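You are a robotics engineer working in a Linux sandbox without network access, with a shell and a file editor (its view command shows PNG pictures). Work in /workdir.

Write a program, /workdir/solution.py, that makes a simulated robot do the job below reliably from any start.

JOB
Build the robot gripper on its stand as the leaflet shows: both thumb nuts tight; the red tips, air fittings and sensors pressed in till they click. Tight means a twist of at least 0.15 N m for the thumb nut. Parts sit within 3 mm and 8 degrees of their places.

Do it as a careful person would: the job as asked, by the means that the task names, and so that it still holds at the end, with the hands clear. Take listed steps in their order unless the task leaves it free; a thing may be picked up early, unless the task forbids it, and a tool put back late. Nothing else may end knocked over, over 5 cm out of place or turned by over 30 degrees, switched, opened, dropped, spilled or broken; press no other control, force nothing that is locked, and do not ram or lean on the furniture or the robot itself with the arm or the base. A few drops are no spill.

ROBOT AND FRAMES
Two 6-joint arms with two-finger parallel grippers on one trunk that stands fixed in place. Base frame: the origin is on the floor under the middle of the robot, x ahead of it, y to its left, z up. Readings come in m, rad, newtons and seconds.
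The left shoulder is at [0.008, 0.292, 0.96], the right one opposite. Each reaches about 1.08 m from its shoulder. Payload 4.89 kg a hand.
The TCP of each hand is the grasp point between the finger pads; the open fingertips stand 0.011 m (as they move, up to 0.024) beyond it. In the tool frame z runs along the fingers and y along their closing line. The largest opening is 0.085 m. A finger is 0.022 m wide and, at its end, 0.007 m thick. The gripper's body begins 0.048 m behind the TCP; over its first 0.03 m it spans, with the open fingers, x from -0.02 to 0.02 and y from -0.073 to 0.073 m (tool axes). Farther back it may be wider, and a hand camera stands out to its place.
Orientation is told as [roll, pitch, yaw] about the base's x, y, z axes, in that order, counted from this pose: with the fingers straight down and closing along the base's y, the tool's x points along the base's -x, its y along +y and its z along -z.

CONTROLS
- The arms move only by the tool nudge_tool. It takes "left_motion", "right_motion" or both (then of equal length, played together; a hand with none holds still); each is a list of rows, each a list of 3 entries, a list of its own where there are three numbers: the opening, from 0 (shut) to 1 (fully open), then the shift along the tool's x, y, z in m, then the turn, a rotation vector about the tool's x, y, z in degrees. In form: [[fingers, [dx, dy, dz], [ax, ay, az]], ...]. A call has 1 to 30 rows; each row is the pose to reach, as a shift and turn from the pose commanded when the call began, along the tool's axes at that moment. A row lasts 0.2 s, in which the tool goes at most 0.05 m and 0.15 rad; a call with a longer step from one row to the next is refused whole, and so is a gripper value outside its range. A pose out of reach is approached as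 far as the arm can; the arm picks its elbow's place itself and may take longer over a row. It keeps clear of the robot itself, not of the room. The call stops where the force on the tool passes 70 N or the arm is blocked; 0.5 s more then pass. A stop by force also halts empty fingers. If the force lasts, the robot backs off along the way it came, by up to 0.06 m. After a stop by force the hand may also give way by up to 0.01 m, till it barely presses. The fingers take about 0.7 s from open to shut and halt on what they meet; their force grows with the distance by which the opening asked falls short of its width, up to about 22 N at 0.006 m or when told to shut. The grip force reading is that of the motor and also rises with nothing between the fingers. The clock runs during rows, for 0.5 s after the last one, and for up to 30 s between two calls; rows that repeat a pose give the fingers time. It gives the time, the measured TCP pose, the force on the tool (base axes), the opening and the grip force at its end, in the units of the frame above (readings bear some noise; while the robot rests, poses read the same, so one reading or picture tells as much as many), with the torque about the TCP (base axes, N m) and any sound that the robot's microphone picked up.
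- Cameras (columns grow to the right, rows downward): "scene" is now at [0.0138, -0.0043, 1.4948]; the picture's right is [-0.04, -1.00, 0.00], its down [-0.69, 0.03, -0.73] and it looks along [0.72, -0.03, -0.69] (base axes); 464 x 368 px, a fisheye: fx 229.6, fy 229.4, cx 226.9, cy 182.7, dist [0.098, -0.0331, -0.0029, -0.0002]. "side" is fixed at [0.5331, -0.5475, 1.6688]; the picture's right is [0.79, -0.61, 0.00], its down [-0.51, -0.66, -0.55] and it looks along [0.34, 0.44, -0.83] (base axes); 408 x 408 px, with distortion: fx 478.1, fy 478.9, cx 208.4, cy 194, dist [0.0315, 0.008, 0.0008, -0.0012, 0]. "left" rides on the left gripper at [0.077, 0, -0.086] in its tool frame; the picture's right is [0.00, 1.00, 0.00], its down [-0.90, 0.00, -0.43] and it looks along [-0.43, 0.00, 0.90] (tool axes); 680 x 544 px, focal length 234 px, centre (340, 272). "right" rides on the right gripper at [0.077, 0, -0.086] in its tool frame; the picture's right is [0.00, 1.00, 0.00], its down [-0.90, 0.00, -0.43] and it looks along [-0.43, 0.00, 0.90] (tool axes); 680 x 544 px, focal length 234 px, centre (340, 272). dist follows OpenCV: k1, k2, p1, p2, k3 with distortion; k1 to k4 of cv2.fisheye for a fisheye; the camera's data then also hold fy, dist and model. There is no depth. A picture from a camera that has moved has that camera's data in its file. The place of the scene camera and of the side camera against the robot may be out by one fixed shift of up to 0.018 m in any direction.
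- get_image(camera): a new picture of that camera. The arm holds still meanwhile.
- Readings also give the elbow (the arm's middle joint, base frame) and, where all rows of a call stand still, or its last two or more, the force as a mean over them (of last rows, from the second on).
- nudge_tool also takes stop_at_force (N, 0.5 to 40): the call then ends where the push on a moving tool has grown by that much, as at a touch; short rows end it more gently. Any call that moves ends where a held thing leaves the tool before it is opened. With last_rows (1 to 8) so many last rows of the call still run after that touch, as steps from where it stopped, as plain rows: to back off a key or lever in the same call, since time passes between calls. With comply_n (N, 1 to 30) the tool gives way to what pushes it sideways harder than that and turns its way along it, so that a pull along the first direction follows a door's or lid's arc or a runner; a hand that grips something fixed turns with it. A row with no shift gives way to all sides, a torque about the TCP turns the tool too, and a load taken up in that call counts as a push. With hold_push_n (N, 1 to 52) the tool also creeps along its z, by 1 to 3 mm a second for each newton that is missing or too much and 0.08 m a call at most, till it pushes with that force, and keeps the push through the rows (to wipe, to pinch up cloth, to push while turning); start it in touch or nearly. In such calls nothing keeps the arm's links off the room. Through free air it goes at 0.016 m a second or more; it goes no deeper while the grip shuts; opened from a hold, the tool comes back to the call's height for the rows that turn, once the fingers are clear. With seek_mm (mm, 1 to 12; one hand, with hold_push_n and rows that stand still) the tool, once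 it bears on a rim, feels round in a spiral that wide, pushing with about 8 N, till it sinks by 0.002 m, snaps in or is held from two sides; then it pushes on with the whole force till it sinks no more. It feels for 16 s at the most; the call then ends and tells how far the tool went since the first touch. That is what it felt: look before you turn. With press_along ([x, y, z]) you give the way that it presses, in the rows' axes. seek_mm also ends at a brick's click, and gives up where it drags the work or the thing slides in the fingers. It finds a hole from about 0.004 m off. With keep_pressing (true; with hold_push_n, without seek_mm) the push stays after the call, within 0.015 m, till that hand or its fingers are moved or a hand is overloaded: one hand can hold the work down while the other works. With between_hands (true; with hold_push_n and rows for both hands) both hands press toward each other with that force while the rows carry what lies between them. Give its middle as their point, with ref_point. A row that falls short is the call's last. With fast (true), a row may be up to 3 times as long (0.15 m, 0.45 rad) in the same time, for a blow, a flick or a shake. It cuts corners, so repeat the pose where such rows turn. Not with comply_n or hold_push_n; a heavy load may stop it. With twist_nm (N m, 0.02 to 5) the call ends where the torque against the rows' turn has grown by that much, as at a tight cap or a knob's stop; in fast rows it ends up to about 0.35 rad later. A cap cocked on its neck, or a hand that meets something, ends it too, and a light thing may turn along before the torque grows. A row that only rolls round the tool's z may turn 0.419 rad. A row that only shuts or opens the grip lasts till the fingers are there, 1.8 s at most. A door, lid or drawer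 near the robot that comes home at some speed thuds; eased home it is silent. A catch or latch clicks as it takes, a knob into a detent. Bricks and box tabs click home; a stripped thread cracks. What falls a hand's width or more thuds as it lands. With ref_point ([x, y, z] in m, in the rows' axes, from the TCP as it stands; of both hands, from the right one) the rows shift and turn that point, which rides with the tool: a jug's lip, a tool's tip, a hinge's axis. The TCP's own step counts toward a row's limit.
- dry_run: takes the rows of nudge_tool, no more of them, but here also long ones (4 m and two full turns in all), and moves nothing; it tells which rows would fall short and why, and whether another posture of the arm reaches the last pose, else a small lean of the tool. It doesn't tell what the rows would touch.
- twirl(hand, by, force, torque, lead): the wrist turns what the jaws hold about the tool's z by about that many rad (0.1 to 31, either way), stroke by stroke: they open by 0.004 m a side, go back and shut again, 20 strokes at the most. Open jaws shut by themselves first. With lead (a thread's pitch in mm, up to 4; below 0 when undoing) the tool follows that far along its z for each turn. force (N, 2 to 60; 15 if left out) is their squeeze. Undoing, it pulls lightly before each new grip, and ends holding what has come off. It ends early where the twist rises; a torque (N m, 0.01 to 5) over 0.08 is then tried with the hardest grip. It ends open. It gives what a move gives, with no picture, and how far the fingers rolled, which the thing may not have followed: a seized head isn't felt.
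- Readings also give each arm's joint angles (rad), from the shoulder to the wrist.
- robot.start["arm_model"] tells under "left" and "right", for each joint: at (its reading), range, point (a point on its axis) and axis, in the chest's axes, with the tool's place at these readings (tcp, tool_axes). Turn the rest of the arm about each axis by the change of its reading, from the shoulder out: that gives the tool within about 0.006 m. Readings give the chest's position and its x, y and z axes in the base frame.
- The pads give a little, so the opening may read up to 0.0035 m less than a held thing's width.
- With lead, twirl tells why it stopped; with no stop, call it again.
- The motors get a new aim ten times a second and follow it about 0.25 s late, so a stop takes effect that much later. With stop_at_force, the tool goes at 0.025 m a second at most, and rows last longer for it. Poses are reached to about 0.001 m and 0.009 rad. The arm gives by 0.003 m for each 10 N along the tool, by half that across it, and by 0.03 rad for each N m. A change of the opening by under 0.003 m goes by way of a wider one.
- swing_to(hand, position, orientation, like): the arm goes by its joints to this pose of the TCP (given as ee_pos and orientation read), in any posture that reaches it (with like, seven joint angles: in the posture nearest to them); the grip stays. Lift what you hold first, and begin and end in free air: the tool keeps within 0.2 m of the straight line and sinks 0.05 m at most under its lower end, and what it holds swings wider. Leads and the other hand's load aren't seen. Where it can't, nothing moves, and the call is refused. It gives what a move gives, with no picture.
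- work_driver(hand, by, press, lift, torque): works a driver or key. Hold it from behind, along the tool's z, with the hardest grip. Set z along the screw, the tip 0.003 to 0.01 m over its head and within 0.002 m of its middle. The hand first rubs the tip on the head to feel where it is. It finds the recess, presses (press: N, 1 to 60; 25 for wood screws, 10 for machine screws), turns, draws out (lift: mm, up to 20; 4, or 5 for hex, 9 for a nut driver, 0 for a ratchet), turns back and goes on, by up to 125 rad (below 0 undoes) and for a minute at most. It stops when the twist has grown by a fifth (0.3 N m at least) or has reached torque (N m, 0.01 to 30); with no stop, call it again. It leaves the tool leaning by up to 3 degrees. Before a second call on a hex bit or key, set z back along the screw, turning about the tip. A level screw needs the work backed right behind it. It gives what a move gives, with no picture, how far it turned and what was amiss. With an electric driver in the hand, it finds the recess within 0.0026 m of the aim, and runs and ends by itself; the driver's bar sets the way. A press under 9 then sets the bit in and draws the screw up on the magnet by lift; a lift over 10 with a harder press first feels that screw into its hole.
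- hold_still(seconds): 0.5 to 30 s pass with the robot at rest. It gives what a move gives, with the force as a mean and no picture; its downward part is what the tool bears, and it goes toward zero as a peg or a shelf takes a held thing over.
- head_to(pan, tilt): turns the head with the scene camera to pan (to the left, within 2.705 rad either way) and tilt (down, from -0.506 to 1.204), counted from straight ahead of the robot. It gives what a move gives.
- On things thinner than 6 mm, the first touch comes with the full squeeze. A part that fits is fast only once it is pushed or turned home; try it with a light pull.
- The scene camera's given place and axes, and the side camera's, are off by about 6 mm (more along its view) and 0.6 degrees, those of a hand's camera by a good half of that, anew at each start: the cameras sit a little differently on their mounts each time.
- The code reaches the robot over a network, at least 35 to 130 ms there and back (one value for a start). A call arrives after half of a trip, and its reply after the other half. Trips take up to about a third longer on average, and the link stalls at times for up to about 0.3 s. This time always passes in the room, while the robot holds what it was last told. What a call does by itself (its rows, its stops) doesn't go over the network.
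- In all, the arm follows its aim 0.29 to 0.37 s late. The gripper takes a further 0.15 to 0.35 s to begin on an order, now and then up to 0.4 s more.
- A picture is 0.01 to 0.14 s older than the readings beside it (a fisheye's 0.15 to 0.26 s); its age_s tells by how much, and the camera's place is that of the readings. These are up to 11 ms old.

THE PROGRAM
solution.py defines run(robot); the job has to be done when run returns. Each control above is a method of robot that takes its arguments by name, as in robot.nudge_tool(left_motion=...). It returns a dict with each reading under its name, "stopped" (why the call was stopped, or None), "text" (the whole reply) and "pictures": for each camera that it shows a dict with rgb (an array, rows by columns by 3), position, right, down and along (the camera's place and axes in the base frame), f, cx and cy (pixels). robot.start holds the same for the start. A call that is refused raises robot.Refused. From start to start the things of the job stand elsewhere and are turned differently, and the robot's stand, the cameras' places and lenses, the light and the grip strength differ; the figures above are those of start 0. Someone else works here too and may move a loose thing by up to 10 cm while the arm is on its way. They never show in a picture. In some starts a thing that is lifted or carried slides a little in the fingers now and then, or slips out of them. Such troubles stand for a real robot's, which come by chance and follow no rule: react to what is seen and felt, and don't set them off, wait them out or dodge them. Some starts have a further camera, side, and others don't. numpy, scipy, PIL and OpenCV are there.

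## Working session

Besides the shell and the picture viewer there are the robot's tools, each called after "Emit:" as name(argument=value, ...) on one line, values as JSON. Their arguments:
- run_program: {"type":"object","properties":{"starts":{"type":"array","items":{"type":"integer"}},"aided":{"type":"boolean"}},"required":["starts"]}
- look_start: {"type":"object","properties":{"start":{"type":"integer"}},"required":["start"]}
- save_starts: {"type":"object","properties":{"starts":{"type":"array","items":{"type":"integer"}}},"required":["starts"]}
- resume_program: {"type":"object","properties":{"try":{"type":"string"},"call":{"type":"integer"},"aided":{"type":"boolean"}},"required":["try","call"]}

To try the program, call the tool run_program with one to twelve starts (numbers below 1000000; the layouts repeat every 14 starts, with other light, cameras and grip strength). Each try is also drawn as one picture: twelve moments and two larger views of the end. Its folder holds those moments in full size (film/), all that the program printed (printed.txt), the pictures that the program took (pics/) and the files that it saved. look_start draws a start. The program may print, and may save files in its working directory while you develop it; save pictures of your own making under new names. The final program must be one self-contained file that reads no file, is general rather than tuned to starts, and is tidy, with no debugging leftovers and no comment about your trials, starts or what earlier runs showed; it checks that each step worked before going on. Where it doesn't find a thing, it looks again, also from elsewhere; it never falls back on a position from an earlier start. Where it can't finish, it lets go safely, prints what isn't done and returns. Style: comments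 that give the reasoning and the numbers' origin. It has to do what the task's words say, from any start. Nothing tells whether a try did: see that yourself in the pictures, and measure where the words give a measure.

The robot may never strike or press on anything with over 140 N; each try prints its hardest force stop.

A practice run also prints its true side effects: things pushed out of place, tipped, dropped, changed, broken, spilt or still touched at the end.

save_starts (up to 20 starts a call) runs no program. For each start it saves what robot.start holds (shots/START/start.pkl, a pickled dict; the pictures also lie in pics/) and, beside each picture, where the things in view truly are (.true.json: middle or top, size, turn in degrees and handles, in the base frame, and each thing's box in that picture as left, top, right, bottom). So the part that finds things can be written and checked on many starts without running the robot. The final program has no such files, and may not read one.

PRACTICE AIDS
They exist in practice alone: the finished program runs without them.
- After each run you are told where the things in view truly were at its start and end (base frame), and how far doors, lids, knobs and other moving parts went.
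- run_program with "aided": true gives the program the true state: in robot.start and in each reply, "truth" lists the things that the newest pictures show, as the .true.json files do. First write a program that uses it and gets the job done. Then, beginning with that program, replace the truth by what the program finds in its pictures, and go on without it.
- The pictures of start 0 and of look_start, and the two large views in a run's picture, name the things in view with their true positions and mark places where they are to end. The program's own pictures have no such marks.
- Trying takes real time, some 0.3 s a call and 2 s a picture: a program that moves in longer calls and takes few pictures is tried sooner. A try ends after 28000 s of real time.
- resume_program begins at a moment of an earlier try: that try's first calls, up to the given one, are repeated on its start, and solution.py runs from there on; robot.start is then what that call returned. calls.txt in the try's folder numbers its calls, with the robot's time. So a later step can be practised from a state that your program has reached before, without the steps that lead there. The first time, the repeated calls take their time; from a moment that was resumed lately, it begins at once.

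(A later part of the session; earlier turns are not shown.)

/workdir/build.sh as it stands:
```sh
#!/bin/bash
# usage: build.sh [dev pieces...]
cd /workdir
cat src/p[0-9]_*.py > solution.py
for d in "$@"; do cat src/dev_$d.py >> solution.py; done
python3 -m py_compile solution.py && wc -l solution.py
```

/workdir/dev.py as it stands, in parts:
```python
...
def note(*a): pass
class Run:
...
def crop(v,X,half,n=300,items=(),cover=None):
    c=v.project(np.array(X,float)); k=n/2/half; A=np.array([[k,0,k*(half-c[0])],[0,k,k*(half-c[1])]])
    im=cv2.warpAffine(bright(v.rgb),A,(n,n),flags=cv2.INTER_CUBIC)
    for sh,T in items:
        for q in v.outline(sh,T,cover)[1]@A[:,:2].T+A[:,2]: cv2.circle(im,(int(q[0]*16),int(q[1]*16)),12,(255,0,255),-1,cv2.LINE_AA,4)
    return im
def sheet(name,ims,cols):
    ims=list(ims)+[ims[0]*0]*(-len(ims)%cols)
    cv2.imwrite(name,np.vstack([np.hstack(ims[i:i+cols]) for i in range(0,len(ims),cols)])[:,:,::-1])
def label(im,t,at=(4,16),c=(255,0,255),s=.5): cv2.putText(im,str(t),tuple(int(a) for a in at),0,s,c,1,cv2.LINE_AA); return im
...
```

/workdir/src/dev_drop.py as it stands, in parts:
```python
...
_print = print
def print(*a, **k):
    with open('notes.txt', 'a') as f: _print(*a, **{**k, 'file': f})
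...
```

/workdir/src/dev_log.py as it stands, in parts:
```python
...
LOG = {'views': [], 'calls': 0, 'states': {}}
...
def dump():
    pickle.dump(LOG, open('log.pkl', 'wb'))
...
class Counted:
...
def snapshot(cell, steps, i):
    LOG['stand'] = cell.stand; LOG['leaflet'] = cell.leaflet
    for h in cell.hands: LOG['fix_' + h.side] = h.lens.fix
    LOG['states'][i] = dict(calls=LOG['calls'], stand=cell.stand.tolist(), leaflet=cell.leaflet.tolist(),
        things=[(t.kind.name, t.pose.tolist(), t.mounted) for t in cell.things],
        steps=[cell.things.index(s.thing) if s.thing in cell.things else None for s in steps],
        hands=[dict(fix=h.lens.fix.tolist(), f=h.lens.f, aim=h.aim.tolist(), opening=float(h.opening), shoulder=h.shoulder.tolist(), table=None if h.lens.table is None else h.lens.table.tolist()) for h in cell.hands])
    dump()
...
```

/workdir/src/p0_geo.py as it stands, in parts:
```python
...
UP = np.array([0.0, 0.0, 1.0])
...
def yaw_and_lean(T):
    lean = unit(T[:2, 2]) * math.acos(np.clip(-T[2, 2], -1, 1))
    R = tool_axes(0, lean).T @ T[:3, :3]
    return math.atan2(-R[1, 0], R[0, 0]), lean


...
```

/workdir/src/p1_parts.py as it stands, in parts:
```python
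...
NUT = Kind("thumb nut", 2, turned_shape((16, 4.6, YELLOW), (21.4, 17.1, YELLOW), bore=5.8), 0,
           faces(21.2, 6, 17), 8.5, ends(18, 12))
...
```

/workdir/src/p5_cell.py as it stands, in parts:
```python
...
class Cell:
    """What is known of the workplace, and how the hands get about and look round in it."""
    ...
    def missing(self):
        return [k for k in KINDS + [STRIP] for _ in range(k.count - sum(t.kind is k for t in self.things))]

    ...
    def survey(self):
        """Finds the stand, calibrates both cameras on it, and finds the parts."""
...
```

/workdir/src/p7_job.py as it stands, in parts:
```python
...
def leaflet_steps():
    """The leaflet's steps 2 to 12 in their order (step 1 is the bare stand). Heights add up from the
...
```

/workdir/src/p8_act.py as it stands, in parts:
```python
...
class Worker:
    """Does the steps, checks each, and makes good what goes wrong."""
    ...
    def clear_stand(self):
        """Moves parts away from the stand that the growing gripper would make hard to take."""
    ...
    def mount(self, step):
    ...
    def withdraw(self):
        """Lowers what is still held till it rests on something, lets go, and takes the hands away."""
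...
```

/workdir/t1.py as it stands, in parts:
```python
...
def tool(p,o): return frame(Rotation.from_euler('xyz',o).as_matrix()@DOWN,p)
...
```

```bash
cd /workdir && cat > src/p9_run.py <<'EOF'


def run(robot):
    cell, steps = Cell(robot), leaflet_steps()
    worker = Worker(cell, steps)
    try:
        cell.survey()
        worker.clear_stand()
        for step in steps:
            worker.mount(step)
    except (Trouble, robot.Refused) as trouble:
        print("Stopped:", trouble)
    worker.withdraw()
    undone = [step.kind.name for step in steps if not step.thing]
    print("Not mounted: " + ", ".join(undone) if undone else "The gripper is built.")
EOF
cat > src/dev_exp.py <<'EOF'
_mount = Worker.mount
def _logged_mount(self, step):
    i = self.steps.index(step)
    snapshot(self.cell, self.steps, i)
    note('#### step', i, 't', max(h.reply['t'] for h in self.cell.hands), 'cpu', time.process_time())
    _mount(self, step)
    if i == 19: snapshot(self.cell, self.steps, 20)
Worker.mount = _logged_mount
_clear = Worker.clear_stand
def _logged_clear(self):
    note('missing', [k.name for k in self.cell.missing()], 'cpu', time.process_time())
    snapshot(self.cell, self.steps, -1)
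    _clear(self)
Worker.clear_stand = _logged_clear
_withdraw = Worker.withdraw
def _logged_withdraw(self):
    if self.cell.leaflet is not None: snapshot(self.cell, self.steps, 99)
    _withdraw(self)
    _print('UNDONE', [s.kind.name for s in self.steps if not s.thing][:1], 'calls', LOG['calls'])
Worker.withdraw = _logged_withdraw
_run = run
def run(robot):
    try:
        _run(Counted(robot))
    except Exception:
        print(traceback.format_exc()); _print("EXC", traceback.format_exc()[-300:])
    dump()
EOF
./build.sh log exp
```

```text
2064 solution.py
```

Emit:
run_program(starts=[1,4,8,12])

```text
start 1: the program crashed; ended at 1636 s after 561 calls; force stops 0; side effects: none; picture: runs/018_start1/film.png
truly, at the start (base frame, m): adapter plate middle [0.663, 0.104, 0.747], turned -103.0 degrees; gripper housing middle [0.866, 0.324, 0.758], turned -89.0 degrees; pinion middle [1.102, 0.39, 0.75], turned 127.0 degrees; cover plate middle [0.685, 0.25, 0.756], turned -103.0 degrees; short dowel middle [0.725, -0.153, 0.754], turned -160.0 degrees; toothed rack middle [0.747, 0.403, 0.757], turned -178.0 degrees; spacer collar middle [0.975, -0.176, 0.744], turned -108.0 degrees; gripper finger middle [0.68, 0.001, 0.77], turned 37.0 degrees; short dowel middle [0.816, 0.018, 0.754], turned 94.0 degrees; toothed rack middle [0.913, 0.449, 0.757], turned -17.0 degrees; spacer collar middle [0.736, -0.195, 0.744], turned -50.0 degrees; gripper finger middle [1.014, -0.24, 0.77], turned 101.0 degrees; thumb nut middle [0.921, 0.098, 0.749], turned -66.0 degrees; finger tip middle [0.777, 0.221, 0.751], turned -43.0 degrees; air fitting middle [0.804, -0.1, 0.759], turned 86.0 degrees; jaw sensor middle [0.801, -0.053, 0.764], turned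 103.0 degrees
truly, at the end (base frame, m): adapter plate middle [0.855, 0.11, 0.777], turned -90.0 degrees; gripper housing middle [0.855, 0.11, 0.802], turned 90.0 degrees; pinion middle [0.855, 0.11, 0.812], turned 142.0 degrees; cover plate middle [0.855, 0.111, 0.818], turned 90.0 degrees; short dowel middle [0.855, 0.132, 0.768], turned 137.0 degrees; toothed rack middle [0.87, 0.11, 0.819], turned -90.0 degrees; spacer collar middle [0.854, 0.063, 0.826], turned 26.0 degrees; gripper finger middle [0.68, 0.001, 0.77], turned 37.0 degrees; short dowel middle [0.855, 0.088, 0.768], turned 5.0 degrees; toothed rack middle [0.84, 0.11, 0.819], turned 90.0 degrees; spacer collar middle [0.855, 0.157, 0.826], turned -55.0 degrees; gripper finger middle [1.014, -0.24, 0.77], turned 101.0 degrees; thumb nut middle [0.839, 0.272, 0.749], turned 66.0 degrees; finger tip middle [0.777, 0.221, 0.751], turned -43.0 degrees; air fitting middle [0.841, -0.154, 0.748], turned 171.0 degrees; jaw sensor middle [0.801, -0.053, 0.764], turned 103.0 degrees
[ 0.1 -0.5  0.7] 30.5
[504] hold 114 0.74 [ 0.12 -0.17  0.11] 0.0 21.2
[506] set [-0.   0.3 -0.1  0.1 -0.1  0.2]
[508] == thumb nut left False 0.05 (0.0, -3.14, 0.0) 15.1
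[510] hover 115 0.79 [-0.16  0.07  0.  ] 0.0
[516] shut 20.7 [-0.5 -1.   1.3] [-0.6 -0.1  0.1  0.1 -0.   0.2] [ 0.4 -0.4  0.6] 30.4
[517] TROUBLE the thumb nut slipped out of the fingers [738.1  71.5 820.4]
[531] found [('thumb nut', array([736.,  61., 748.]), array([-0.,  0., -1.]), np.float64(0.76))]
[531] == thumb nut left False 0.05 (0.0, -3.14, 0.0) 15.1
[534] hover 122 0.79 [-0.41 -0.06  0.  ] 0.0
[540] shut 20.5 [ 0.5 -0.4 -1. ] [ 0.5 -0.5 -0.1  0.2 -0.   0.1] [-0.3 -0.4 -0.4] 29.9
[543] hold 123 0.75 [ 0.49 -0.05 -0.81] 0.0 20.5
[545] set [ 0.1  0.9  0.1  0.1 -0.2  0.1]
[547] == thumb nut left False 0.05 (0.0, -3.14, 0.0) 15.1
[549] hover 124 0.75 [-0.31  0.19  0.  ] 0.0
[553] shut 20.2 [-0.4 -0.1 -0.5] [-0.4 -0.1 -0.7  0.2 -0.3  0.1] [-0.4  0.8 -0.2] 29.0
[556] hold 125 0.77 [ 0.05 -0.09  0.  ] 0.0 20.2
[558] set [-0.7  0.1 -0.1  0.1  0.2  0.1]
Stopped: the thumb nut could not be mounted
Traceback (most recent call last):
  File "solution.py", line 2061, in run
    _run(Counted(robot))
    ~~~~^^^^^^^^^^^^^^^^
  File "solution.py", line 1984, in run
    worker.withdraw()
    ~~~~~~~~~~~~~~~^^
  File "solution.py", line 2056, in _logged_withdraw
    _print('UNDONE', [s.kind.name for s in self.steps if not s.thing][:1], 'calls', LOG['calls'])
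    ^^^^^^
NameError: name '_print' is not defined. Did you mean: 'print'?

Traceback (most recent call last):
  File "solution.py", line 2061, in run
    _run(Counted(robot))
    ~~~~^^^^^^^^^^^^^^^^
  File "solution.py", line 1984, in run
    worker.withdraw()
    ~~~~~~~~~~~~~~~^^
  File "solution.py", line 2056, in _logged_withdraw
    _print('UNDONE', [s.kind.name for s in self.steps if not s.thing][:1], 'calls', LOG['calls'])
    ^^^^^^
NameError: name '_print' is not defined. Did you mean: 'print'?

During handling of the above exception, another exception occurred:

Traceback (most recent call last):
  File "solution.py", line 2063, in run
    print(traceback.format_exc()); _print("EXC", traceback.format_exc()[-300:])
                                   ^^^^^^
NameError: name '_print' is not defined. Did you mean: 'print'?

start 4: the program crashed; ended at 1142 s after 452 calls; force stops 0; side effects: gr nut0 on the floor; picture: runs/018_start4/film.png
truly, at the start (base frame, m): adapter plate middle [0.841, 0.18, 0.747], turned 79.0 degrees; gripper housing middle [0.928, 0.311, 0.758], turned -169.0 degrees; pinion middle [0.798, 0.28, 0.75], turned -36.0 degrees; cover plate middle [0.732, 0.145, 0.756], turned -85.0 degrees; short dowel middle [0.738, -0.379, 0.754], turned -110.0 degrees; toothed rack middle [0.711, 0.243, 0.757], turned -173.0 degrees; spacer collar middle [0.7, 0.021, 0.744], turned 118.0 degrees; gripper finger middle [0.932, -0.038, 0.77], turned -42.0 degrees; short dowel middle [1.001, -0.233, 0.754], turned -6.0 degrees; toothed rack middle [0.744, 0.35, 0.757], turned -93.0 degrees; spacer collar middle [1.003, -0.276, 0.744], turned -161.0 degrees; gripper finger middle [0.721, -0.116, 0.77], turned -175.0 degrees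; thumb nut middle [0.695, -0.193, 0.749], turned -3.0 degrees; finger tip middle [0.781, -0.001, 0.751], turned -17.0 degrees; air fitting middle [0.743, -0.297, 0.759], turned 28.0 degrees; jaw sensor middle [0.847, -0.157, 0.764], turned 158.0 degrees
truly, at the end (base frame, m): adapter plate middle [0.855, 0.01, 0.777], turned 90.0 degrees; gripper housing middle [0.854, 0.01, 0.802], turned 90.0 degrees; pinion middle [0.855, 0.01, 0.812], turned -36.0 degrees; cover plate middle [0.855, 0.01, 0.818], turned -90.0 degrees; short dowel middle [0.855, 0.032, 0.768], turned -51.0 degrees; toothed rack middle [0.87, 0.009, 0.819], turned -90.0 degrees; spacer collar middle [0.855, -0.037, 0.826], turned 117.0 degrees; gripper finger middle [0.932, -0.038, 0.77], turned -42.0 degrees; short dowel middle [0.855, -0.012, 0.768], turned -36.0 degrees; toothed rack middle [0.839, 0.01, 0.819], turned 90.0 degrees; spacer collar middle [0.855, 0.057, 0.826], turned -130.0 degrees; gripper finger middle [0.721, -0.116, 0.77], turned -175.0 degrees; thumb nut middle [0.47, -0.244, 0.009], turned -134.0 degrees; finger tip middle [0.781, -0.001, 0.751], turned -17.0 degrees; air fitting middle [0.743, -0.297, 0.759], turned 28.0 degrees; jaw sensor middle [0.847, -0.157, 0.764], turned 158.0 degrees
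 -0.1  8.2 -0.   0.   0.1] [ 0.3 -0.6 -0.8]
[345] push 8 False  [ 0.   0.1  5.7  0.  -0.1  0.1] [-1.4 -0.9  7.3] 
[348] twirl None [  -0.3    0.1    0.2    0.3   -0.3 -150.1] 31.9 fingers rolled: 18.326 | strokes: 7
[351] twirl None [  -0.4    0.1   -0.2   -0.7   -1.  -149.7] 31.9 fingers rolled: 18.326 | strokes: 7
[354] twirl the twist at the wrist rose to the torque asked for [ 0.   0.2  2.9  0.1 -0.2  0.6] 31.9 fingers rolled: 0.681 | strokes: 2
[357] gripped [0.05 0.07 0.01]
[358] twist stopped in row 10: the torque grew by the amount asked; the commanded pose is now the measured one [ -0.6   0.   -0.1  -0.3   0.2 -26.6] 20.9 [0.7 0.4 0.3] [-0.04  0.01 -0.12] 
[359] static 1 -3.0 [-0.02  0.05  0.22] 
[360] static 2 -7.3 [-0.03  0.    0.14] 
[361] static 3 -11.4 [ 0.05 -0.01  0.15] 
[362] static 4 -15.5 [0.  0.  0.1] 
[363] static 5 -19.6 [-0.02 -0.02  0.11] 
[364] static 6 -23.8 [0.04 0.02 0.07] 
[368] after 98 0.75 [0.33 0.21 0.39] [-0.11 -0.05  0.  ]
[373] press -0.36 [-1.3 -0.1 12.2] 
[374] #### step 11 t 916.8 cpu 319.51
Stopped: a thumb nut was not found
Traceback (most recent call last):
  File "solution.py", line 2061, in run
    _run(Counted(robot))
    ~~~~^^^^^^^^^^^^^^^^
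  File "solution.py", line 1984, in run
    worker.withdraw()
    ~~~~~~~~~~~~~~~^^
  File "solution.py", line 2056, in _logged_withdraw
    _print('UNDONE', [s.kind.name for s in self.steps if not s.thing][:1], 'calls', LOG['calls'])
    ^^^^^^
NameError: name '_print' is not defined. Did you mean: 'print'?

Traceback (most recent call last):
  File "solution.py", line 2061, in run
    _run(Counted(robot))
    ~~~~^^^^^^^^^^^^^^^^
  File "solution.py", line 1984, in run
    worker.withdraw()
    ~~~~~~~~~~~~~~~^^
  File "solution.py", line 2056, in _logged_withdraw
    _print('UNDONE', [s.kind.name for s in self.steps if not s.thing][:1], 'calls', LOG['calls'])
    ^^^^^^
NameError: name '_print' is not defined. Did you mean: 'print'?

During handling of the above exception, another exception occurred:

Traceback (most recent call last):
  File "solution.py", line 2063, in run
    print(traceback.format_exc()); _print("EXC", traceback.format_exc()[-300:])
                                   ^^^^^^
NameError: name '_print' is not defined. Did you mean: 'print'?

start 8: the program crashed; ended at 1386 s after 558 calls; force stops 0; side effects: none; picture: runs/018_start8/film.png
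truly, at the start (base frame, m): adapter plate middle [0.971, 0.53, 0.747], turned 16.0 degrees; gripper housing middle [0.87, 0.35, 0.758], turned -48.0 degrees; pinion middle [0.998, 0.406, 0.75], turned -140.0 degrees; cover plate middle [0.699, 0.296, 0.756], turned -122.0 degrees; short dowel middle [0.872, -0.058, 0.745], turned 94.0 degrees; toothed rack middle [0.789, 0.523, 0.757], turned -34.0 degrees; spacer collar middle [0.694, -0.117, 0.744], turned 86.0 degrees; gripper finger middle [1.032, -0.151, 0.77], turned 157.0 degrees; short dowel middle [0.859, 0.047, 0.754], turned 29.0 degrees; toothed rack middle [0.858, 0.508, 0.757], turned 62.0 degrees; spacer collar middle [0.704, 0.146, 0.744], turned 114.0 degrees; gripper finger middle [0.74, 0.067, 0.77], turned 178.0 degrees; thumb nut middle [0.804, -0.084, 0.749], turned 109.0 degrees; finger tip middle [0.807, 0.006, 0.751], turned 35.0 degrees; air fitting middle [0.998, -0.102, 0.759], turned -117.0 degrees; jaw sensor middle [0.918, 0.185, 0.764], turned 146.0 degrees
truly, at the end (base frame, m): adapter plate middle [0.856, 0.16, 0.777], turned -90.0 degrees; gripper housing middle [0.855, 0.16, 0.802], turned -90.0 degrees; pinion middle [0.855, 0.16, 0.812], turned 146.0 degrees; cover plate middle [0.855, 0.16, 0.818], turned 90.0 degrees; short dowel middle [0.855, 0.182, 0.768], turned 1.0 degrees; toothed rack middle [0.839, 0.16, 0.819], turned 90.0 degrees; spacer collar middle [0.855, 0.206, 0.826], turned 128.0 degrees; gripper finger middle [0.847, 0.178, 0.853], turned 90.0 degrees; short dowel middle [0.855, 0.138, 0.768], turned -32.0 degrees; toothed rack middle [0.87, 0.16, 0.819], turned -90.0 degrees; spacer collar middle [0.854, 0.113, 0.826], turned 142.0 degrees;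 gripper finger middle [0.863, 0.141, 0.853], turned -89.0 degrees; thumb nut middle [0.855, 0.207, 0.84], turned 107.0 degrees; finger tip middle [0.852, 0.141, 0.877], turned -89.0 degrees; air fitting middle [0.869, 0.235, 0.807], turned -11.0 degrees; jaw sensor middle [0.869, 0.085, 0.808], turned 72.0 degrees
 0.65 [ 0.08 -0.58  0.04] [-0.16  0.01 -0.  ]
[516] #### step 18 t 1285.3 cpu 118.21
[516] == sensor left True 0.5 (0.0, 0.0, 7.5) 27.1
[519] hover 91 0.67 [-0.05 -0.14  0.  ] 0.0
[525] shut 13.6 [ 0.9 -0.5 -0.4] [-0.2 -0.4 -0.3  0.2 -0.1 -0. ] [-0.1  0.5 -0.1] 32.9
[530] hold 92 0.68 [0.02 0.19 0.14] -0.0 13.6
[531] near [ 0.5  0.2 20.8 -0.1  0.1 -0. ]
[532] enter False [-0.2 -0.6 14.6 -0.2  0.  -0. ] [ 0.6 -1.4 -1.1]
[533] push 8 False  [-0.2 -1.  -0.  -0.1 -0.1 -0. ] [-0.2 -1.7  7.3] heard: snap
[537] after 93 0.71 [-0.06  0.61  0.08] [ 0.04 -0.2  -0.  ]
[537] #### step 19 t 1340.9 cpu 130.63
[537] == sensor left True 0.44 (0.0, -0.05, 7.5) 30.34
[540] hover 94 0.6 [0.45 0.09 0.  ] 0.0
[545] shut 13.6 [-0.3  0.2 -1. ] [-0.2  0.2 -0.8  0.1 -0.1 -0. ] [-0.9  0.2 -0.2] 31.5
[548] hold 95 0.64 [-0.08  0.01 -0.16] 0.0 13.6
[551] near [-0.2 -0.3 21.3 -0.1  0.1 -0. ]
[552] enter False [-0.2 -0.3 15.7 -0.1 -0.2  0.1] [ 2.1 -0.4  0.8]
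[553] push 8 False  [ 0.1 -0.4  0.1 -0.2 -0.2 -0. ] [2.1 0.8 6.4] heard: snap
[557] after 96 0.68 [ 0.07 -0.27  0.22] [ 0.08  0.   -0.  ]
Traceback (most recent call last):
  File "solution.py", line 2061, in run
    _run(Counted(robot))
    ~~~~^^^^^^^^^^^^^^^^
  File "solution.py", line 1984, in run
    worker.withdraw()
    ~~~~~~~~~~~~~~~^^
  File "solution.py", line 2056, in _logged_withdraw
    _print('UNDONE', [s.kind.name for s in self.steps if not s.thing][:1], 'calls', LOG['calls'])
    ^^^^^^
NameError: name '_print' is not defined. Did you mean: 'print'?

Traceback (most recent call last):
  File "solution.py", line 2061, in run
    _run(Counted(robot))
    ~~~~^^^^^^^^^^^^^^^^
  File "solution.py", line 1984, in run
    worker.withdraw()
    ~~~~~~~~~~~~~~~^^
  File "solution.py", line 2056, in _logged_withdraw
    _print('UNDONE', [s.kind.name for s in self.steps if not s.thing][:1], 'calls', LOG['calls'])
    ^^^^^^
NameError: name '_print' is not defined. Did you mean: 'print'?

During handling of the above exception, another exception occurred:

Traceback (most recent call last):
  File "solution.py", line 2063, in run
    print(traceback.format_exc()); _print("EXC", traceback.format_exc()[-300:])
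                                   ^^^^^^
NameError: name '_print' is not defined. Did you mean: 'print'?

start 12: the program crashed; ended at 1257 s after 495 calls; force stops 0; side effects: none; picture: runs/018_start12/film.png
truly, at the start (base frame, m): adapter plate middle [0.847, 0.206, 0.747], turned -96.0 degrees; gripper housing middle [0.785, 0.32, 0.758], turned -1.0 degrees; pinion middle [0.94, 0.433, 0.75], turned 109.0 degrees; cover plate middle [0.696, 0.117, 0.756], turned -105.0 degrees; short dowel middle [0.871, -0.173, 0.754], turned -60.0 degrees; toothed rack middle [0.743, 0.417, 0.757], turned 11.0 degrees; spacer collar middle [1.023, -0.295, 0.744], turned -44.0 degrees; gripper finger middle [0.828, -0.166, 0.77], turned -18.0 degrees; short dowel middle [0.858, -0.038, 0.754], turned 72.0 degrees; toothed rack middle [0.872, 0.43, 0.757], turned -137.0 degrees; spacer collar middle [0.792, 0.005, 0.744], turned 44.0 degrees; gripper finger middle [0.942, 0.109, 0.77], turned -157.0 degrees; thumb nut middle [0.678, -0.195, 0.749], turned 110.0 degrees; finger tip middle [0.635, -0.146, 0.751], turned -62.0 degrees; air fitting middle [0.67, -0.074, 0.759], turned -151.0 degrees; jaw sensor middle [0.641, -0.255, 0.764], turned 133.0 degrees
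truly, at the end (base frame, m): adapter plate middle [0.855, 0.06, 0.777], turned -90.0 degrees; gripper housing middle [0.855, 0.06, 0.802], turned -90.0 degrees; pinion middle [0.855, 0.06, 0.812], turned 79.0 degrees; cover plate middle [0.855, 0.06, 0.818], turned 90.0 degrees; short dowel middle [0.855, 0.082, 0.768], turned -30.0 degrees; toothed rack middle [0.84, 0.06, 0.819], turned 90.0 degrees; spacer collar middle [0.855, 0.107, 0.826], turned -16.0 degrees; gripper finger middle [0.847, 0.079, 0.853], turned 90.0 degrees; short dowel middle [0.855, 0.038, 0.768], turned 31.0 degrees; toothed rack middle [0.87, 0.059, 0.819], turned -90.0 degrees; spacer collar middle [0.854, 0.013, 0.826], turned 42.0 degrees; gripper finger middle [0.863, 0.04, 0.853], turned -90.0 degrees; thumb nut middle [0.855, 0.107, 0.84], turned 104.0 degrees; finger tip middle [0.857, 0.079, 0.877], turned -89.0 degrees; air fitting middle [0.841, -0.015, 0.807], turned -91.0 degrees; jaw sensor middle [0.841, 0.135, 0.808], turned 118.0 degrees
0.19 -0.18 -0.1 ] [ 0.09 -0.1  -0.  ]
[455] #### step 18 t 1170.8 cpu 199.87
[455] == sensor right True 0.73 (0.0, 0.0, -7.5) 27.1
[458] hover 89 0.62 [-0.21  0.09  0.  ] 0.0
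[464] shut 13.7 [-0.4 -1.   0.7] [ 0.1  0.1 -0.1  0.3  0.2  0.1] [ 0.6 -0.4  0. ] 23.4
[467] hold 90 0.52 [-0.22  0.12 -0.44] -0.0 13.7
[469] near [ 0.6  0.4 21.2  0.2 -0.1 -0.2]
[470] enter False [ 0.5 -0.3 13.8  0.2 -0.1 -0.2] [ 0.3  0.2 -0.3]
[471] push 8 False  [ 0.6  0.1  0.3  0.2 -0.2 -0.2] [-0.9  0.3  8.1] heard: snap
[475] after 91 0.65 [0.1  0.09 0.09] [ 0.09 -0.11  0.  ]
[475] #### step 19 t 1213.5 cpu 208.69
[475] == sensor left True 0.31 (0.0, 0.0, 7.5) 27.1
[478] hover 92 0.61 [-0.2   0.18  0.  ] 0.0
[484] shut 13.5 [ 0.6 -0.5  1. ] [ 0.7 -0.4 -0.2  0.2  0.   0.1] [-0.2  0.  -0.1] 25.2
[487] hold 93 0.64 [-0.07 -0.12 -0.88] -0.0 13.5
[488] near [ 0.7  0.2 20.8 -0.  -0.   0.2]
[489] enter False [-0.4  0.2 14.1 -0.  -0.   0.2] [ 0.2  1.9 -0.7]
[490] push 8 False  [-0.   0.5  0.3 -0.  -0.   0.2] [-3.3  4.5  7.6] heard: snap
[494] after 94 0.62 [-0.4  -0.14 -0.05] [ 0.23 -0.29  0.  ]
Traceback (most recent call last):
  File "solution.py", line 2061, in run
    _run(Counted(robot))
    ~~~~^^^^^^^^^^^^^^^^
  File "solution.py", line 1984, in run
    worker.withdraw()
    ~~~~~~~~~~~~~~~^^
  File "solution.py", line 2056, in _logged_withdraw
    _print('UNDONE', [s.kind.name for s in self.steps if not s.thing][:1], 'calls', LOG['calls'])
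    ^^^^^^
NameError: name '_print' is not defined. Did you mean: 'print'?

Traceback (most recent call last):
  File "solution.py", line 2061, in run
    _run(Counted(robot))
    ~~~~^^^^^^^^^^^^^^^^
  File "solution.py", line 1984, in run
    worker.withdraw()
    ~~~~~~~~~~~~~~~^^
  File "solution.py", line 2056, in _logged_withdraw
    _print('UNDONE', [s.kind.name for s in self.steps if not s.thing][:1], 'calls', LOG['calls'])
    ^^^^^^
NameError: name '_print' is not defined. Did you mean: 'print'?

During handling of the above exception, another exception occurred:

Traceback (most recent call last):
  File "solution.py", line 2063, in run
    print(traceback.format_exc()); _print("EXC", traceback.format_exc()[-300:])
                                   ^^^^^^
NameError: name '_print' is not defined. Did you mean: 'print'?
```

```bash
cd /workdir && cat >> src/dev_log.py <<'EOF'

_print = print
def print(*a, **k):
    with open('notes.txt', 'a') as f: _print(*a, **{**k, 'file': f})
EOF
grep -n -E "TROUBLE|found|rummage|NO CARRY|missing|in place" runs/018_start*/printed.txt | cut -c1-220; echo; awk '/#### step 10 /,/#### step 12/' runs/018_start1/printed.txt | cut -c1-170 | head -70
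```

```text
runs/018_start1/printed.txt:1:[52] missing [] cpu 52.5
runs/018_start1/printed.txt:93:[246] TROUBLE the collar slipped out of the fingers [ 734.9 -194.1  820.9]
runs/018_start1/printed.txt:94:[256] found [('collar', array([ 736., -196.,  744.]), array([0., 0., 1.]), np.float64(0.84))]
runs/018_start1/printed.txt:107:[281] TROUBLE the thumb nut slipped out of the fingers [918.1  99.4 851.7]
runs/018_start1/printed.txt:108:[294] found [('thumb nut', array([935., 106., 748.]), array([-0.,  0., -1.]), np.float64(0.79))]
runs/018_start1/printed.txt:112:[304] TROUBLE the thumb nut slipped out of the fingers [853.6  29.7 906.5]
runs/018_start1/printed.txt:113:[318] found [('thumb nut', array([ 829., -101.,  750.]), array([0.97, 0.26, 0.  ]), np.float64(0.7))]
runs/018_start1/printed.txt:145:[406] TROUBLE the thumb nut didn't get tight [855.1  62.1 907.7]
runs/018_start1/printed.txt:146:[421] in place? 0.46 [-0.2  0.3  0.2  3.7  2.7  0. ]
runs/018_start1/printed.txt:147:[452] rummage 1.21 0.71 [855.22  62.74 839.95] [ 0.02 -0.01 -1.  ]
runs/018_start1/printed.txt:148:[452] found [('thumb nut', array([855.,  63., 840.]), array([ 0.02, -0.01, -1.  ]), np.float64(0.71))]
runs/018_start1/printed.txt:167:[517] TROUBLE the thumb nut slipped out of the fingers [738.1  71.5 820.4]
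runs/018_start1/printed.txt:168:[531] found [('thumb nut', array([736.,  61., 748.]), array([-0.,  0., -1.]), np.float64(0.76))]
runs/018_start12/printed.txt:1:[52] missing [] cpu 122.55
runs/018_start12/printed.txt:5:[55] TROUBLE the dowel is no longer where it was [856.  -38.  838.4]
runs/018_start12/printed.txt:6:[69] found [('dowel', array([859., -38., 753.]), array([0., 0., 1.]), np.float64(0.55))]
runs/018_start4/printed.txt:1:[53] missing [] cpu 145.11
runs/018_start4/printed.txt:24:[100] TROUBLE the adapter plate slipped out of the fingers [841.  178.8 817.8]
runs/018_start4/printed.txt:25:[113] found [('adapter plate', array([845., 179., 747.]), array([0., 0., 1.]), np.float64(0.8))]
runs/018_start4/printed.txt:101:[259] TROUBLE the thumb nut slipped out of the fingers [790.3 -97.6 907.7]
runs/018_start4/printed.txt:102:[333] found [('adapter plate', array([855.,  10., 777.]), array([-0.,  0.,  1.]), np.float64(0.77))]
runs/018_start4/printed.txt:124:Stopped: a thumb nut was not found
runs/018_start8/printed.txt:1:[52] missing [] cpu 56.33
runs/018_start8/printed.txt:170:[409] TROUBLE the fingers didn't get the red tip [806.8   6.2 766.9]
runs/018_start8/printed.txt:171:[423] found [('red tip', array([857.,  42., 750.]), array([0., 0., 1.]), np.float64(0.75))]

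[273] #### step 10 t 537.4 cpu 96.35
[273] == thumb nut left True 1.15 (0.0, -0.05, 0.0) 11.52
[275] hover 61 0.83 [-0.08 -0.43  0.  ] 0.0
[279] shut 21.1 [ 0.3 -0.6 -0.3] [ 0.6 -0.6  0.  -0.2 -0.  -0.2] [-1.1 -0.2 -0.2] 30.5
[281] TROUBLE the thumb nut slipped out of the fingers [918.1  99.4 851.7]
[294] found [('thumb nut', array([935., 106., 748.]), array([-0.,  0., -1.]), np.float64(0.79))]
[294] == thumb nut left True 0.68 (0.0, -0.05, 0.0) 8.73
[297] hover 68 0.83 [-0.02 -0.29  0.  ] 0.0
[302] shut 21.3 [-0.4 -1.2 -0.1] [ 0.4 -0.3  0.   0.  -0.2 -0. ] [-0.5 -0.3 -0.1] 28.9
[304] TROUBLE the thumb nut slipped out of the fingers [853.6  29.7 906.5]
[318] found [('thumb nut', array([ 829., -101.,  750.]), array([0.97, 0.26, 0.  ]), np.float64(0.7))]
[318] == thumb nut left False 1.49 (0.0, -2.88, 7.5) 6.13
[320] hover 75 0.84 [ 0.11 -0.02  0.  ] 0.0
[325] shut 20.9 [ 0.2 -0.6 -1.2] [ 0.2 -0.5  0.1  0.  -0.1 -0.2] [0.6 0.6 0.6] 30.5
[329] hold 76 0.65 [ 0.03  0.03 -0.01] -0.0 20.9
[331] set [-0.1  0.2 -0.1 -0.  -0.1 -0.1]
[333] == thumb nut right False 0.38 (0.0, 1.57, -7.5) -7.0
[336] hover 77 0.68 [-0.49 -0.16  0.  ] 0.26
[341] shut 21.1 [-1.   0.6 -0.4] [-0.9  0.   0.5 -0.2  0.1  0.1] [-0.3  0.7  0.2] 29.8
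[344] hold 78 0.56 [ 0.04 -0.34  0.  ] 0.0 21.1
[346] set [ 0.8  0.4  0.2  0.3 -0.1  0. ]
[348] == thumb nut right False 1.4 (0.0, 0.92, 0.0) 1.43
[350] hover 79 0.78 [0.38 0.27 0.  ] 0.16
[355] shut 20.9 [-0.2 -0.1  1.1] [-0.2  0.1  0.1  0.1 -0.1  0.1] [ 0.1  0.1 -0.4] 31.0
[359] hold 80 0.74 [-0.31 -0.09 -0.13] 0.0 20.9
[361] set [-0.6 -0.1 -1.7  0.  -0.1  0.1]
[363] == thumb nut left True 0.13 (0.0, 0.0, 0.0) 8.6
[366] hover 81 0.69 [-1.38  0.6   0.  ] 0.0
[371] shut 21.0 [-0.6 -0.9  0.4] [-0.  -0.8 -0.4 -0.2 -0.  -0. ] [0.5 0.5 0.6] 29.1
[374] hold 82 0.68 [-0.1   0.09 -3.65] 0.0 21.0
[377] near [-0.  -0.3 15.7 -0.3 -0.1 -0.2]
[378] enter False [ 0.1 -0.7 10.4 -0.1 -0.1 -0.2] [-0.7  0.3  2.7]
[379] push 8 False  [ 0.3 -0.8 10.2 -0.2 -0.1 -0.2] [-0.9  0.9  6.6] 
[380] push 10 True stopped in row 6: it sank an [-1.1 -0.3 -2.8 -0.1 -1.2 -0.2] [0.1 0.1 0.5] the left tool went since the first touch: [-0.0022, 0.0005, -0.013]
[383] twirl None [   1.1   -0.4    4.9   -0.7   -0.  -149.3] 22.8 fingers rolled: 18.326 | strokes: 7
[386] twirl None [   0.     0.6    1.3   -0.5   -0.2 -149.9] 32.1 fingers rolled: 18.326 | strokes: 7
[389] twirl None [   0.3    0.8    5.6   -0.2   -0.9 -150. ] 24.3 fingers rolled: 18.326 | strokes: 7
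[392] twirl None [   0.2    0.     0.8   -0.2    0.4 -149.6] 31.3 fingers rolled: 18.326 | strokes: 7
[395] twirl None [  -0.2   -0.1    4.    -0.2    0.4 -150.1] 24.9 fingers rolled: 18.326 | strokes: 7
[398] twirl None [   0.6    0.     5.3   -0.7   -0.  -149.4] 22.8 fingers rolled: 18.326 | strokes: 7
[401] twirl None [  -0.1    0.1    4.4   -0.7   -0.  -150.1] 24.1 fingers rolled: 18.326 | strokes: 7
[404] twirl None [  -0.4    0.2    4.7   -0.5   -0.5 -150.5] 24.0 fingers rolled: 18.326 | strokes: 7
[406] TROUBLE the thumb nut didn't get tight [855.1  62.1 907.7]
[421] in place? 0.46 [-0.2  0.3  0.2  3.7  2.7  0. ]
[452] rummage 1.21 0.71 [855.22  62.74 839.95] [ 0.02 -0.01 -1.  ]
[452] found [('thumb nut', array([855.,  63., 840.]), array([ 0.02, -0.01, -1.  ]), np.float64(0.71))]
[452] == thumb nut left False 0.09 (0.0, -3.14, 0.0) 15.1
[455] hover 103 0.71 [ 0.23 -0.2  -0.29] [-2.11  0.29  0.  ]
[461] shut 20.8 [-0.7 -1.1  0.8] [-0.4  0.   0.1  0.1 -0.1  0. ] [-1.  -0.2 -0.1] 34.0
[464] hold 104 0.71 [ 0.2  -0.16 -1.43] 0.0 20.8
[466] set [-0.  -0.   1.  -0.1 -0.  -0.2]
[480] == thumb nut left False 0.05 (0.0, -3.14, 0.0) 15.1
[482] hover 111 0.78 [-0.24  0.11  0.  ] 0.0
[488] shut 21.0 [0.5 0.7 0.4] [-0.3  0.5 -0.5 -0.2 -0.1  0.2] [-0.1  0.1  0. ] 29.3
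[491] hold 112 0.71 [ 0.16 -0.11 -0.05] 0.0 21.0
[493] set [ 0.6 -0.1 -0.1 -0.1  0.   0.2]
[495] == thumb nut left False 0.05 (0.0, -3.14, 0.0) 15.1
[497] hover 113 0.78 [-0.13  0.34  0.  ] 0.0
[501] shut 21.2 [-0.   0.3  0.7] [-0.1  0.3  0.7 -0.2  0.3  0.2] [ 0.1 -0.5  0.7] 30.5
[504] hold 114 0.74 [ 0.12 -0.17  0.11] 0.0 21.2
[506] set [-0.   0.3 -0.1  0.1 -0.1  0.2]
[508] == thumb nut left False 0.05 (0.0, -3.14, 0.0) 15.1
[510] hover 115 0.79 [-0.16  0.07  0.  ] 0.0
[516] shut 20.7 [-0.5 -1.   1.3] [-0.6 -0.1  0.1  0.1 -0.   0.2] [ 0.4 -0.4  0.6] 30.4
[517] TROUBLE the thumb nut slipped out of the fingers [738.1  71.5 820.4]
[531] found [('thumb nut', array([736.,  61., 748.]), array([-0.,  0., -1.]), np.float64(0.76))]
[531] == thumb nut left False 0.05 (0.0, -3.14, 0.0) 15.1
[534] hover 122 0.79 [-0.41 -0.06  0.  ] 0.0
[540] shut 20.5 [ 0.5 -0.4 -1. ] [ 0.5 -0.5 -0.1  0.2 -0.   0.1] [-0.3 -0.4 -0.4] 29.9
[543] hold 123 0.75 [ 0.49 -0.05 -0.81] 0.0 20.5
```

```bash
cd /workdir && awk '/#### step 10 /,/#### step 11/' runs/018_start4/printed.txt | cut -c1-170 | head -30; grep -h -E "twist |static" runs/018_start8/printed.txt runs/018_start12/printed.txt | cut -c1-200 | sed 's/the commanded pose is now the measured one//'; cat dev.py | head -60
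```

```text
[250] #### step 10 t 494.7 cpu 179.03
[250] == thumb nut right True 0.13 (0.0, 0.0, 0.0) 8.6
[252] hover 61 0.89 [0.18 0.08 0.  ] 0.0
[257] shut 20.8 [-0.2 -1.1  0.2] [-0.1  0.1  0.2  0.  -0.2  0.1] [-0.3  0.3 -0.3] 26.1
[259] TROUBLE the thumb nut slipped out of the fingers [790.3 -97.6 907.7]
[333] found [('adapter plate', array([855.,  10., 777.]), array([-0.,  0.,  1.]), np.float64(0.77))]
[333] == thumb nut right True 0.13 (0.0, 0.0, 0.0) 8.6
[335] hover 96 0.87 [0.2  0.43 0.  ] 0.0
[339] shut 20.9 [ 0.3  0.1 -0.2] [ 0.3  0.1 -0.3 -0.   0.   0.1] [0.1 0.6 0.6] 25.6
[342] hold 97 0.75 [0.14 0.1  1.1 ] 0.0 20.9
[343] near [-0.3 -0.2 15.4 -0.   0.   0.1]
[344] enter False [ 0.1 -0.1  8.2 -0.   0.   0.1] [ 0.3 -0.6 -0.8]
[345] push 8 False  [ 0.   0.1  5.7  0.  -0.1  0.1] [-1.4 -0.9  7.3] 
[348] twirl None [  -0.3    0.1    0.2    0.3   -0.3 -150.1] 31.9 fingers rolled: 18.326 | strokes: 7
[351] twirl None [  -0.4    0.1   -0.2   -0.7   -1.  -149.7] 31.9 fingers rolled: 18.326 | strokes: 7
[354] twirl the twist at the wrist rose to the torque asked for [ 0.   0.2  2.9  0.1 -0.2  0.6] 31.9 fingers rolled: 0.681 | strokes: 2
[357] gripped [0.05 0.07 0.01]
[358] twist stopped in row 10: the torque grew by the amount asked; the commanded pose is now the measured one [ -0.6   0.   -0.1  -0.3   0.2 -26.6] 20.9 [0.7 0.4 0.3] [-
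[359] static 1 -3.0 [-0.02  0.05  0.22] 
[360] static 2 -7.3 [-0.03  0.    0.14] 
[361] static 3 -11.4 [ 0.05 -0.01  0.15] 
[362] static 4 -15.5 [0.  0.  0.1] 
[363] static 5 -19.6 [-0.02 -0.02  0.11] 
[364] static 6 -23.8 [0.04 0.02 0.07] 
[368] after 98 0.75 [0.33 0.21 0.39] [-0.11 -0.05  0.  ]
[373] press -0.36 [-1.3 -0.1 12.2] 
[374] #### step 11 t 916.8 cpu 319.51
[282] twirl the twist at the wrist rose to the torque asked for [ 0.   0.   2.1  0.1 -0.2  7.2] 31.8 fingers rolled: 0.663 | strokes: 2
[286] twist stopped in row 8: the torque grew by the amount asked;  [ -0.1  -0.1  -0.    0.1   0.  -21.1] 20.8 [ 0.5 -0.4 -0.7] [-0.03 -0.03 -0.1 ] 
[287] static 1 -3.2 [-0.02  0.    0.27] 
[288] static 2 -7.0 [-0.02  0.02  0.33] 
[289] static 3 -11.2 [-0.05  0.02  0.37] 
[290] static 4 -15.1 [0.   0.01 0.36] 
[291] static 5 -19.4 [0.   0.02 0.32] 
[292] static 6 -23.7 [-0.17  0.06  0.11] 
[328] twirl the twist at the wrist rose to the torque asked for [-0.3 -0.2  2.6 -0.   0.  23.2] 31.8 fingers rolled: 0.489 | strokes: 2
[332] twist stopped in row 7: the torque grew by the amount asked;  [ -0.3  -0.3   0.1  -0.    0.  -18. ] 20.9 [ 0.5  0.  -0.1] [-0.01  0.04 -0.16] 
[333] static 1 -2.9 [0.05 0.01 0.22] 
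[334] static 2 -6.9 [0.   0.02 0.3 ] 
[335] static 3 -11.0 [-0.04  0.04  0.33] 
[336] static 4 -14.8 [ 0.01 -0.03  0.32] 
[337] static 5 -19.1 [ 0.05 -0.02  0.33] 
[338] static 6 -23.3 [0.01 0.   0.32] 
[261] twirl the twist at the wrist rose to the torque asked for [ 0.2 -0.2  2.  -1.   0.3 21.7] 31.7 fingers rolled: 0.628 | strokes: 2
[265] twist stopped in row 14: the torque grew by the amount asked;  [ -0.3   0.6  -0.3  -0.1   0.1 -36.5] 20.4 [0.9 0.1 0.6] [ 0.    0.01 -0.08] 
[266] static 1 -3.5 [-0.04  0.02  0.24] 
[267] static 2 -7.3 [0.01 0.04 0.18] 
[268] static 3 -11.3 [-0.06  0.01  0.18] 
[269] static 4 -15.8 [-0.09  0.07  0.12] 
[270] static 5 -19.7 [-0.04 -0.03  0.12] 
[271] static 6 -23.8 [-0.04  0.01  0.05] 
[302] twirl the twist at the wrist rose to the torque asked for [ 0.1  0.   3.  -0.1  0.   5.5] 31.9 fingers rolled: 0.663 | strokes: 2
[306] twist stopped in row 8: the torque grew by the amount asked;  [  0.1   0.1  -0.2  -0.1  -0.  -21. ] 20.8 [-0.6 -0.3 -0.5] [ 0.02  0.   -0.07] 
[307] static 1 -3.2 [ 0.   -0.02  0.29] 
[308] static 2 -7.4 [ 0.06 -0.03  0.23] 
[309] static 3 -11.3 [-0.04 -0.07  0.15] 
[310] static 4 -15.3 [0.01 0.01 0.16] 
[311] static 5 -19.8 [-0.06  0.04  0.07] 
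[312] static 6 -23.6 [0.04 0.   0.04] 
import os; os.environ.setdefault('OPENBLAS_NUM_THREADS','1')
import glob,pickle,time,json,sys
exec(''.join(open(n).read() for n in sorted(glob.glob('/workdir/src/p[0-9]_*.py'))))
np.set_printoptions(suppress=True,precision=3,linewidth=170)
LOG={'calls':0}
def note(*a): pass
class Run:
    def __init__(s,d):
        s.d=d=d if os.path.isdir(d) else sorted(glob.glob(f'/workdir/runs/{d}'))[-1]; s.log=pickle.load(open(d+'/log.pkl','rb'))
        s.files=[f for f in sorted(glob.glob(d+'/pics/*.png'),key=lambda f:int(os.path.basename(f).split('_')[0])) if not os.path.basename(f).startswith('000') and ('left' in f or 'right' in f)]
        s.lens={}; s.stand=s.log.get('stand'); s.cache={}
        for e in s.log['views']:
            if e['side'] not in s.lens:
                L=s.lens[e['side']]=Lens(dict(f=e['f'],cx=340,cy=272,rgb=np.zeros((544,680,3)))); L.fix=s.log.get('fix_'+e['side'],np.zeros(7))
    def __len__(s): return len(s.files)
    def __getitem__(s,i):
        if i>=len(s.files): raise IndexError
        if i not in s.cache:
            e=s.log['views'][i]; s.cache[i]=View(s.lens[e['side']],e['tool'],cv2.imread(s.files[i])[:,:,::-1].copy()); s.cache[i].n=i; s.cache[i].width=e['width']
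        return s.cache[i]
def bright(rgb): return (255*(rgb/255.)**.7).astype(np.uint8)
def crop(v,X,half,n=300,items=(),cover=None):
    c=v.project(np.array(X,float)); k=n/2/half; A=np.array([[k,0,k*(half-c[0])],[0,k,k*(half-c[1])]])
    im=cv2.warpAffine(bright(v.rgb),A,(n,n),flags=cv2.INTER_CUBIC)
    for sh,T in items:
        for q in v.outline(sh,T,cover)[1]@A[:,:2].T+A[:,2]: cv2.circle(im,(int(q[0]*16),int(q[1]*16)),12,(255,0,255),-1,cv2.LINE_AA,4)
    return im
def sheet(name,ims,cols):
    ims=list(ims)+[ims[0]*0]*(-len(ims)%cols)
    cv2.imwrite(name,np.vstack([np.hstack(ims[i:i+cols]) for i in range(0,len(ims),cols)])[:,:,::-1])
def label(im,t,at=(4,16),c=(255,0,255),s=.5): cv2.putText(im,str(t),tuple(int(a) for a in at),0,s,c,1,cv2.LINE_AA); return im
def seg(im,v,T,a,b,c=(255,0,255)):
    P=apply(T,spaced(a,b,4)*MM); C=v.pose(); P=P[(P-C[:3,3])@C[:3,2]>.03]
    for q in v.project(P):
        if abs(q).max()<2000: cv2.circle(im,(int(q[0]),int(q[1])),0,c,-1)
def mosaic(r,z=0.,res=1.2,views=None):
    xs=np.arange(-450,450,res); ys=np.arange(350,-280,-res); X,Y=np.meshgrid(xs,ys); P=apply(r.stand,np.dstack([X,Y,0*X+z])*MM)
    best=np.full(X.shape,1e9); out=np.zeros(X.shape+(3,),np.uint8); leaf=LEAFLET.solids_at(r.stand@flat(0,.1245,0))
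    for v in views or r:
        uv=v.project(P); d=norm(P-v.eye(),axis=2); c=d**2/(v.eye()[2]-.74); c[~v.shows(uv)]=1e9
        h=hidden(leaf,P[::6,::6].reshape(-1,3),v.eye()).reshape(P[::6,::6].shape[:2]); c+=cv2.resize(h.astype(np.uint8),X.shape[::-1],interpolation=0)*5
        k=c<best; best[k]=c[k]; out[k]=sample(bright(v.rgb),uv)[k]
    return out

NAMES={'short dowel':'dowel','adapter plate':'adapter plate','gripper housing':'housing','pinion':'pinion','toothed rack':'rack','cover plate':'cover plate','spacer collar':'collar','thumb nut':'thumb nut','gripper finger':'finger','finger tip':'tip','jaw sensor':'sensor','air fitting':'fitting'}
def truth(n):
    out={}
    for f in glob.glob(f'/workdir/shots/{n}/pics/*.true.json'):
        d=json.load(open(f))
        for t in (d if isinstance(d,list) else d['things']): out[(t['name'],tuple(t['centre']))]=t
    return list(out.values())
def survey(n):
    r=Run(f'0[01][90]_start{n}'); V=list(r)
    x,f=fit_stand(np.r_[r.stand[:3,3],unspin(r.stand)[2]],V[2:],[3,2,2]); r.stand=flat(*x); return r
GOOD=(0,1,2,3,5,6,7,8,9,10,11,13)
def prep(n):
    r=survey(n); V=list(r); r.leaf=place_leaflet(V[:2],r.stand@flat(0,.1245,0)); l0=r.leaf
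    x,f=fit(LEAFLET,lambda x:l0@flat(x[0],x[1],0,x[2]),[0,0,0],[.02,.02,.1],V,(6,4,2)); r.leaf=l0@flat(x[0],x[1],0,x[2]); r.leafinfo=(apply(inv(r.stand),r.leaf[:3,3])*1e3,x*1e3,round(f,2))
    r.blind=LEAFLET.solids_at(r.leaf); r.fixed=np.concatenate([STAND.solids_at(r.stand),r.blind])
    G=apply(r.stand,np.array(list(itertools.product(spaced(-.41,.41,.02),spaced(-.25,.3,.02),[0]))))
```

```bash
cd /workdir && cat t21.py | head -30; cat > t35.py <<'EOF'
from dev import *
r=Run('018_start1')
print([ (np.round(T[2,:3],2)) for T in NUT.rests])
ims=[]
for n in (61,68,75,76,77,78,79,80,81,82,103,111):
    v=r[n]; X=v.tool[:3,3]+v.tool[:3,2]*(0.015 if n in (76,78,80,82) else 0.0)-UP*(0 if n in (76,78,80,82) else 0.065)
    ims.append(label(crop(v,X,50,300),f"{n} {np.round(v.tool[2,2],2)}"))
    print(n,v.tool[:3,3]*1e3,yaw_and_lean(v.tool))
sheet('v/a.png',ims,4)
EOF
python3 t35.py
```

```text
from dev import *
from fake import Fake
K={k.name:k for k in KINDS+[STRIP]}
def cell_of(run,i,n):
    r=Run(run); S=r.log['states'][i]; c=Cell(Fake(n)); c.stand,c.leaflet,c.surveyed=np.array(S['stand']),np.array(S['leaflet']),True
    for k,p,m in S['things']:
        c.things.append(Thing(K[k],np.array(p))); c.things[-1].mounted=m
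    return c
if __name__=='__main__':
    c=cell_of('014_start10',0,10)
    for t in c.things: print(t.kind.name,(t.middle()*1e3).round(),(apply(inv(c.stand),t.middle())*1e3).round(),t.pose[2,:3].round(2))
    print(c.stand,apply(inv(c.stand),c.leaflet[:3,3]))
    L=pickle.load(open('old/lay10.pkl','rb')); print(apply(inv(L['stand']),L['leaf'][:3,3]))
    for k,p in L['things']:
        if k=='dowel': print(p[:3,3])
[array([0., 0., 1.]), array([0.97, 0.26, 0.  ]), array([-0.,  0., -1.])]
61 [919.8  97.4 831.4] (-0.002887970572229447, array([0.056, 0.004]))
68 [851.6 -57.1 827.9] (-0.5219439853420855, array([ 0.05 , -0.026]))
75 [921.1 104.1 823.8] (-2.883, array([0.253, 0.067]))
76 [838.7 273.1 797.2] (-0.002, array([-0.262,  0.001]))
77 [ 832.5 -104.1  826.9] (-0.9160040000066667, array([-0.002, -0.004]))
78 [ 724.6 -107.7  797.3] (0.26201000003416663, array([0.004, 0.005]))
79 [ 704.1 -111.6  822.4] (0.2626805836961528, array([0.633, 0.172]))
80 [ 716.3 -124.9  788.8] (-1.8279859208340996, array([0.234, 0.886]))
81 [ 717.6 -111.3  829.6] (-0.5240010000004168, array([-0.   , -0.002]))
82 [856.8  63.9 886.9] (-0.2640040000066667, array([ 0.003, -0.003]))
103 [857.7  64.1 912.3] (-1.7370000000000003, array([-0.004, -0.023]))
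111 [737.3  71.  821.2] (-0.26600300000325, array([ 0.002, -0.003]))
```

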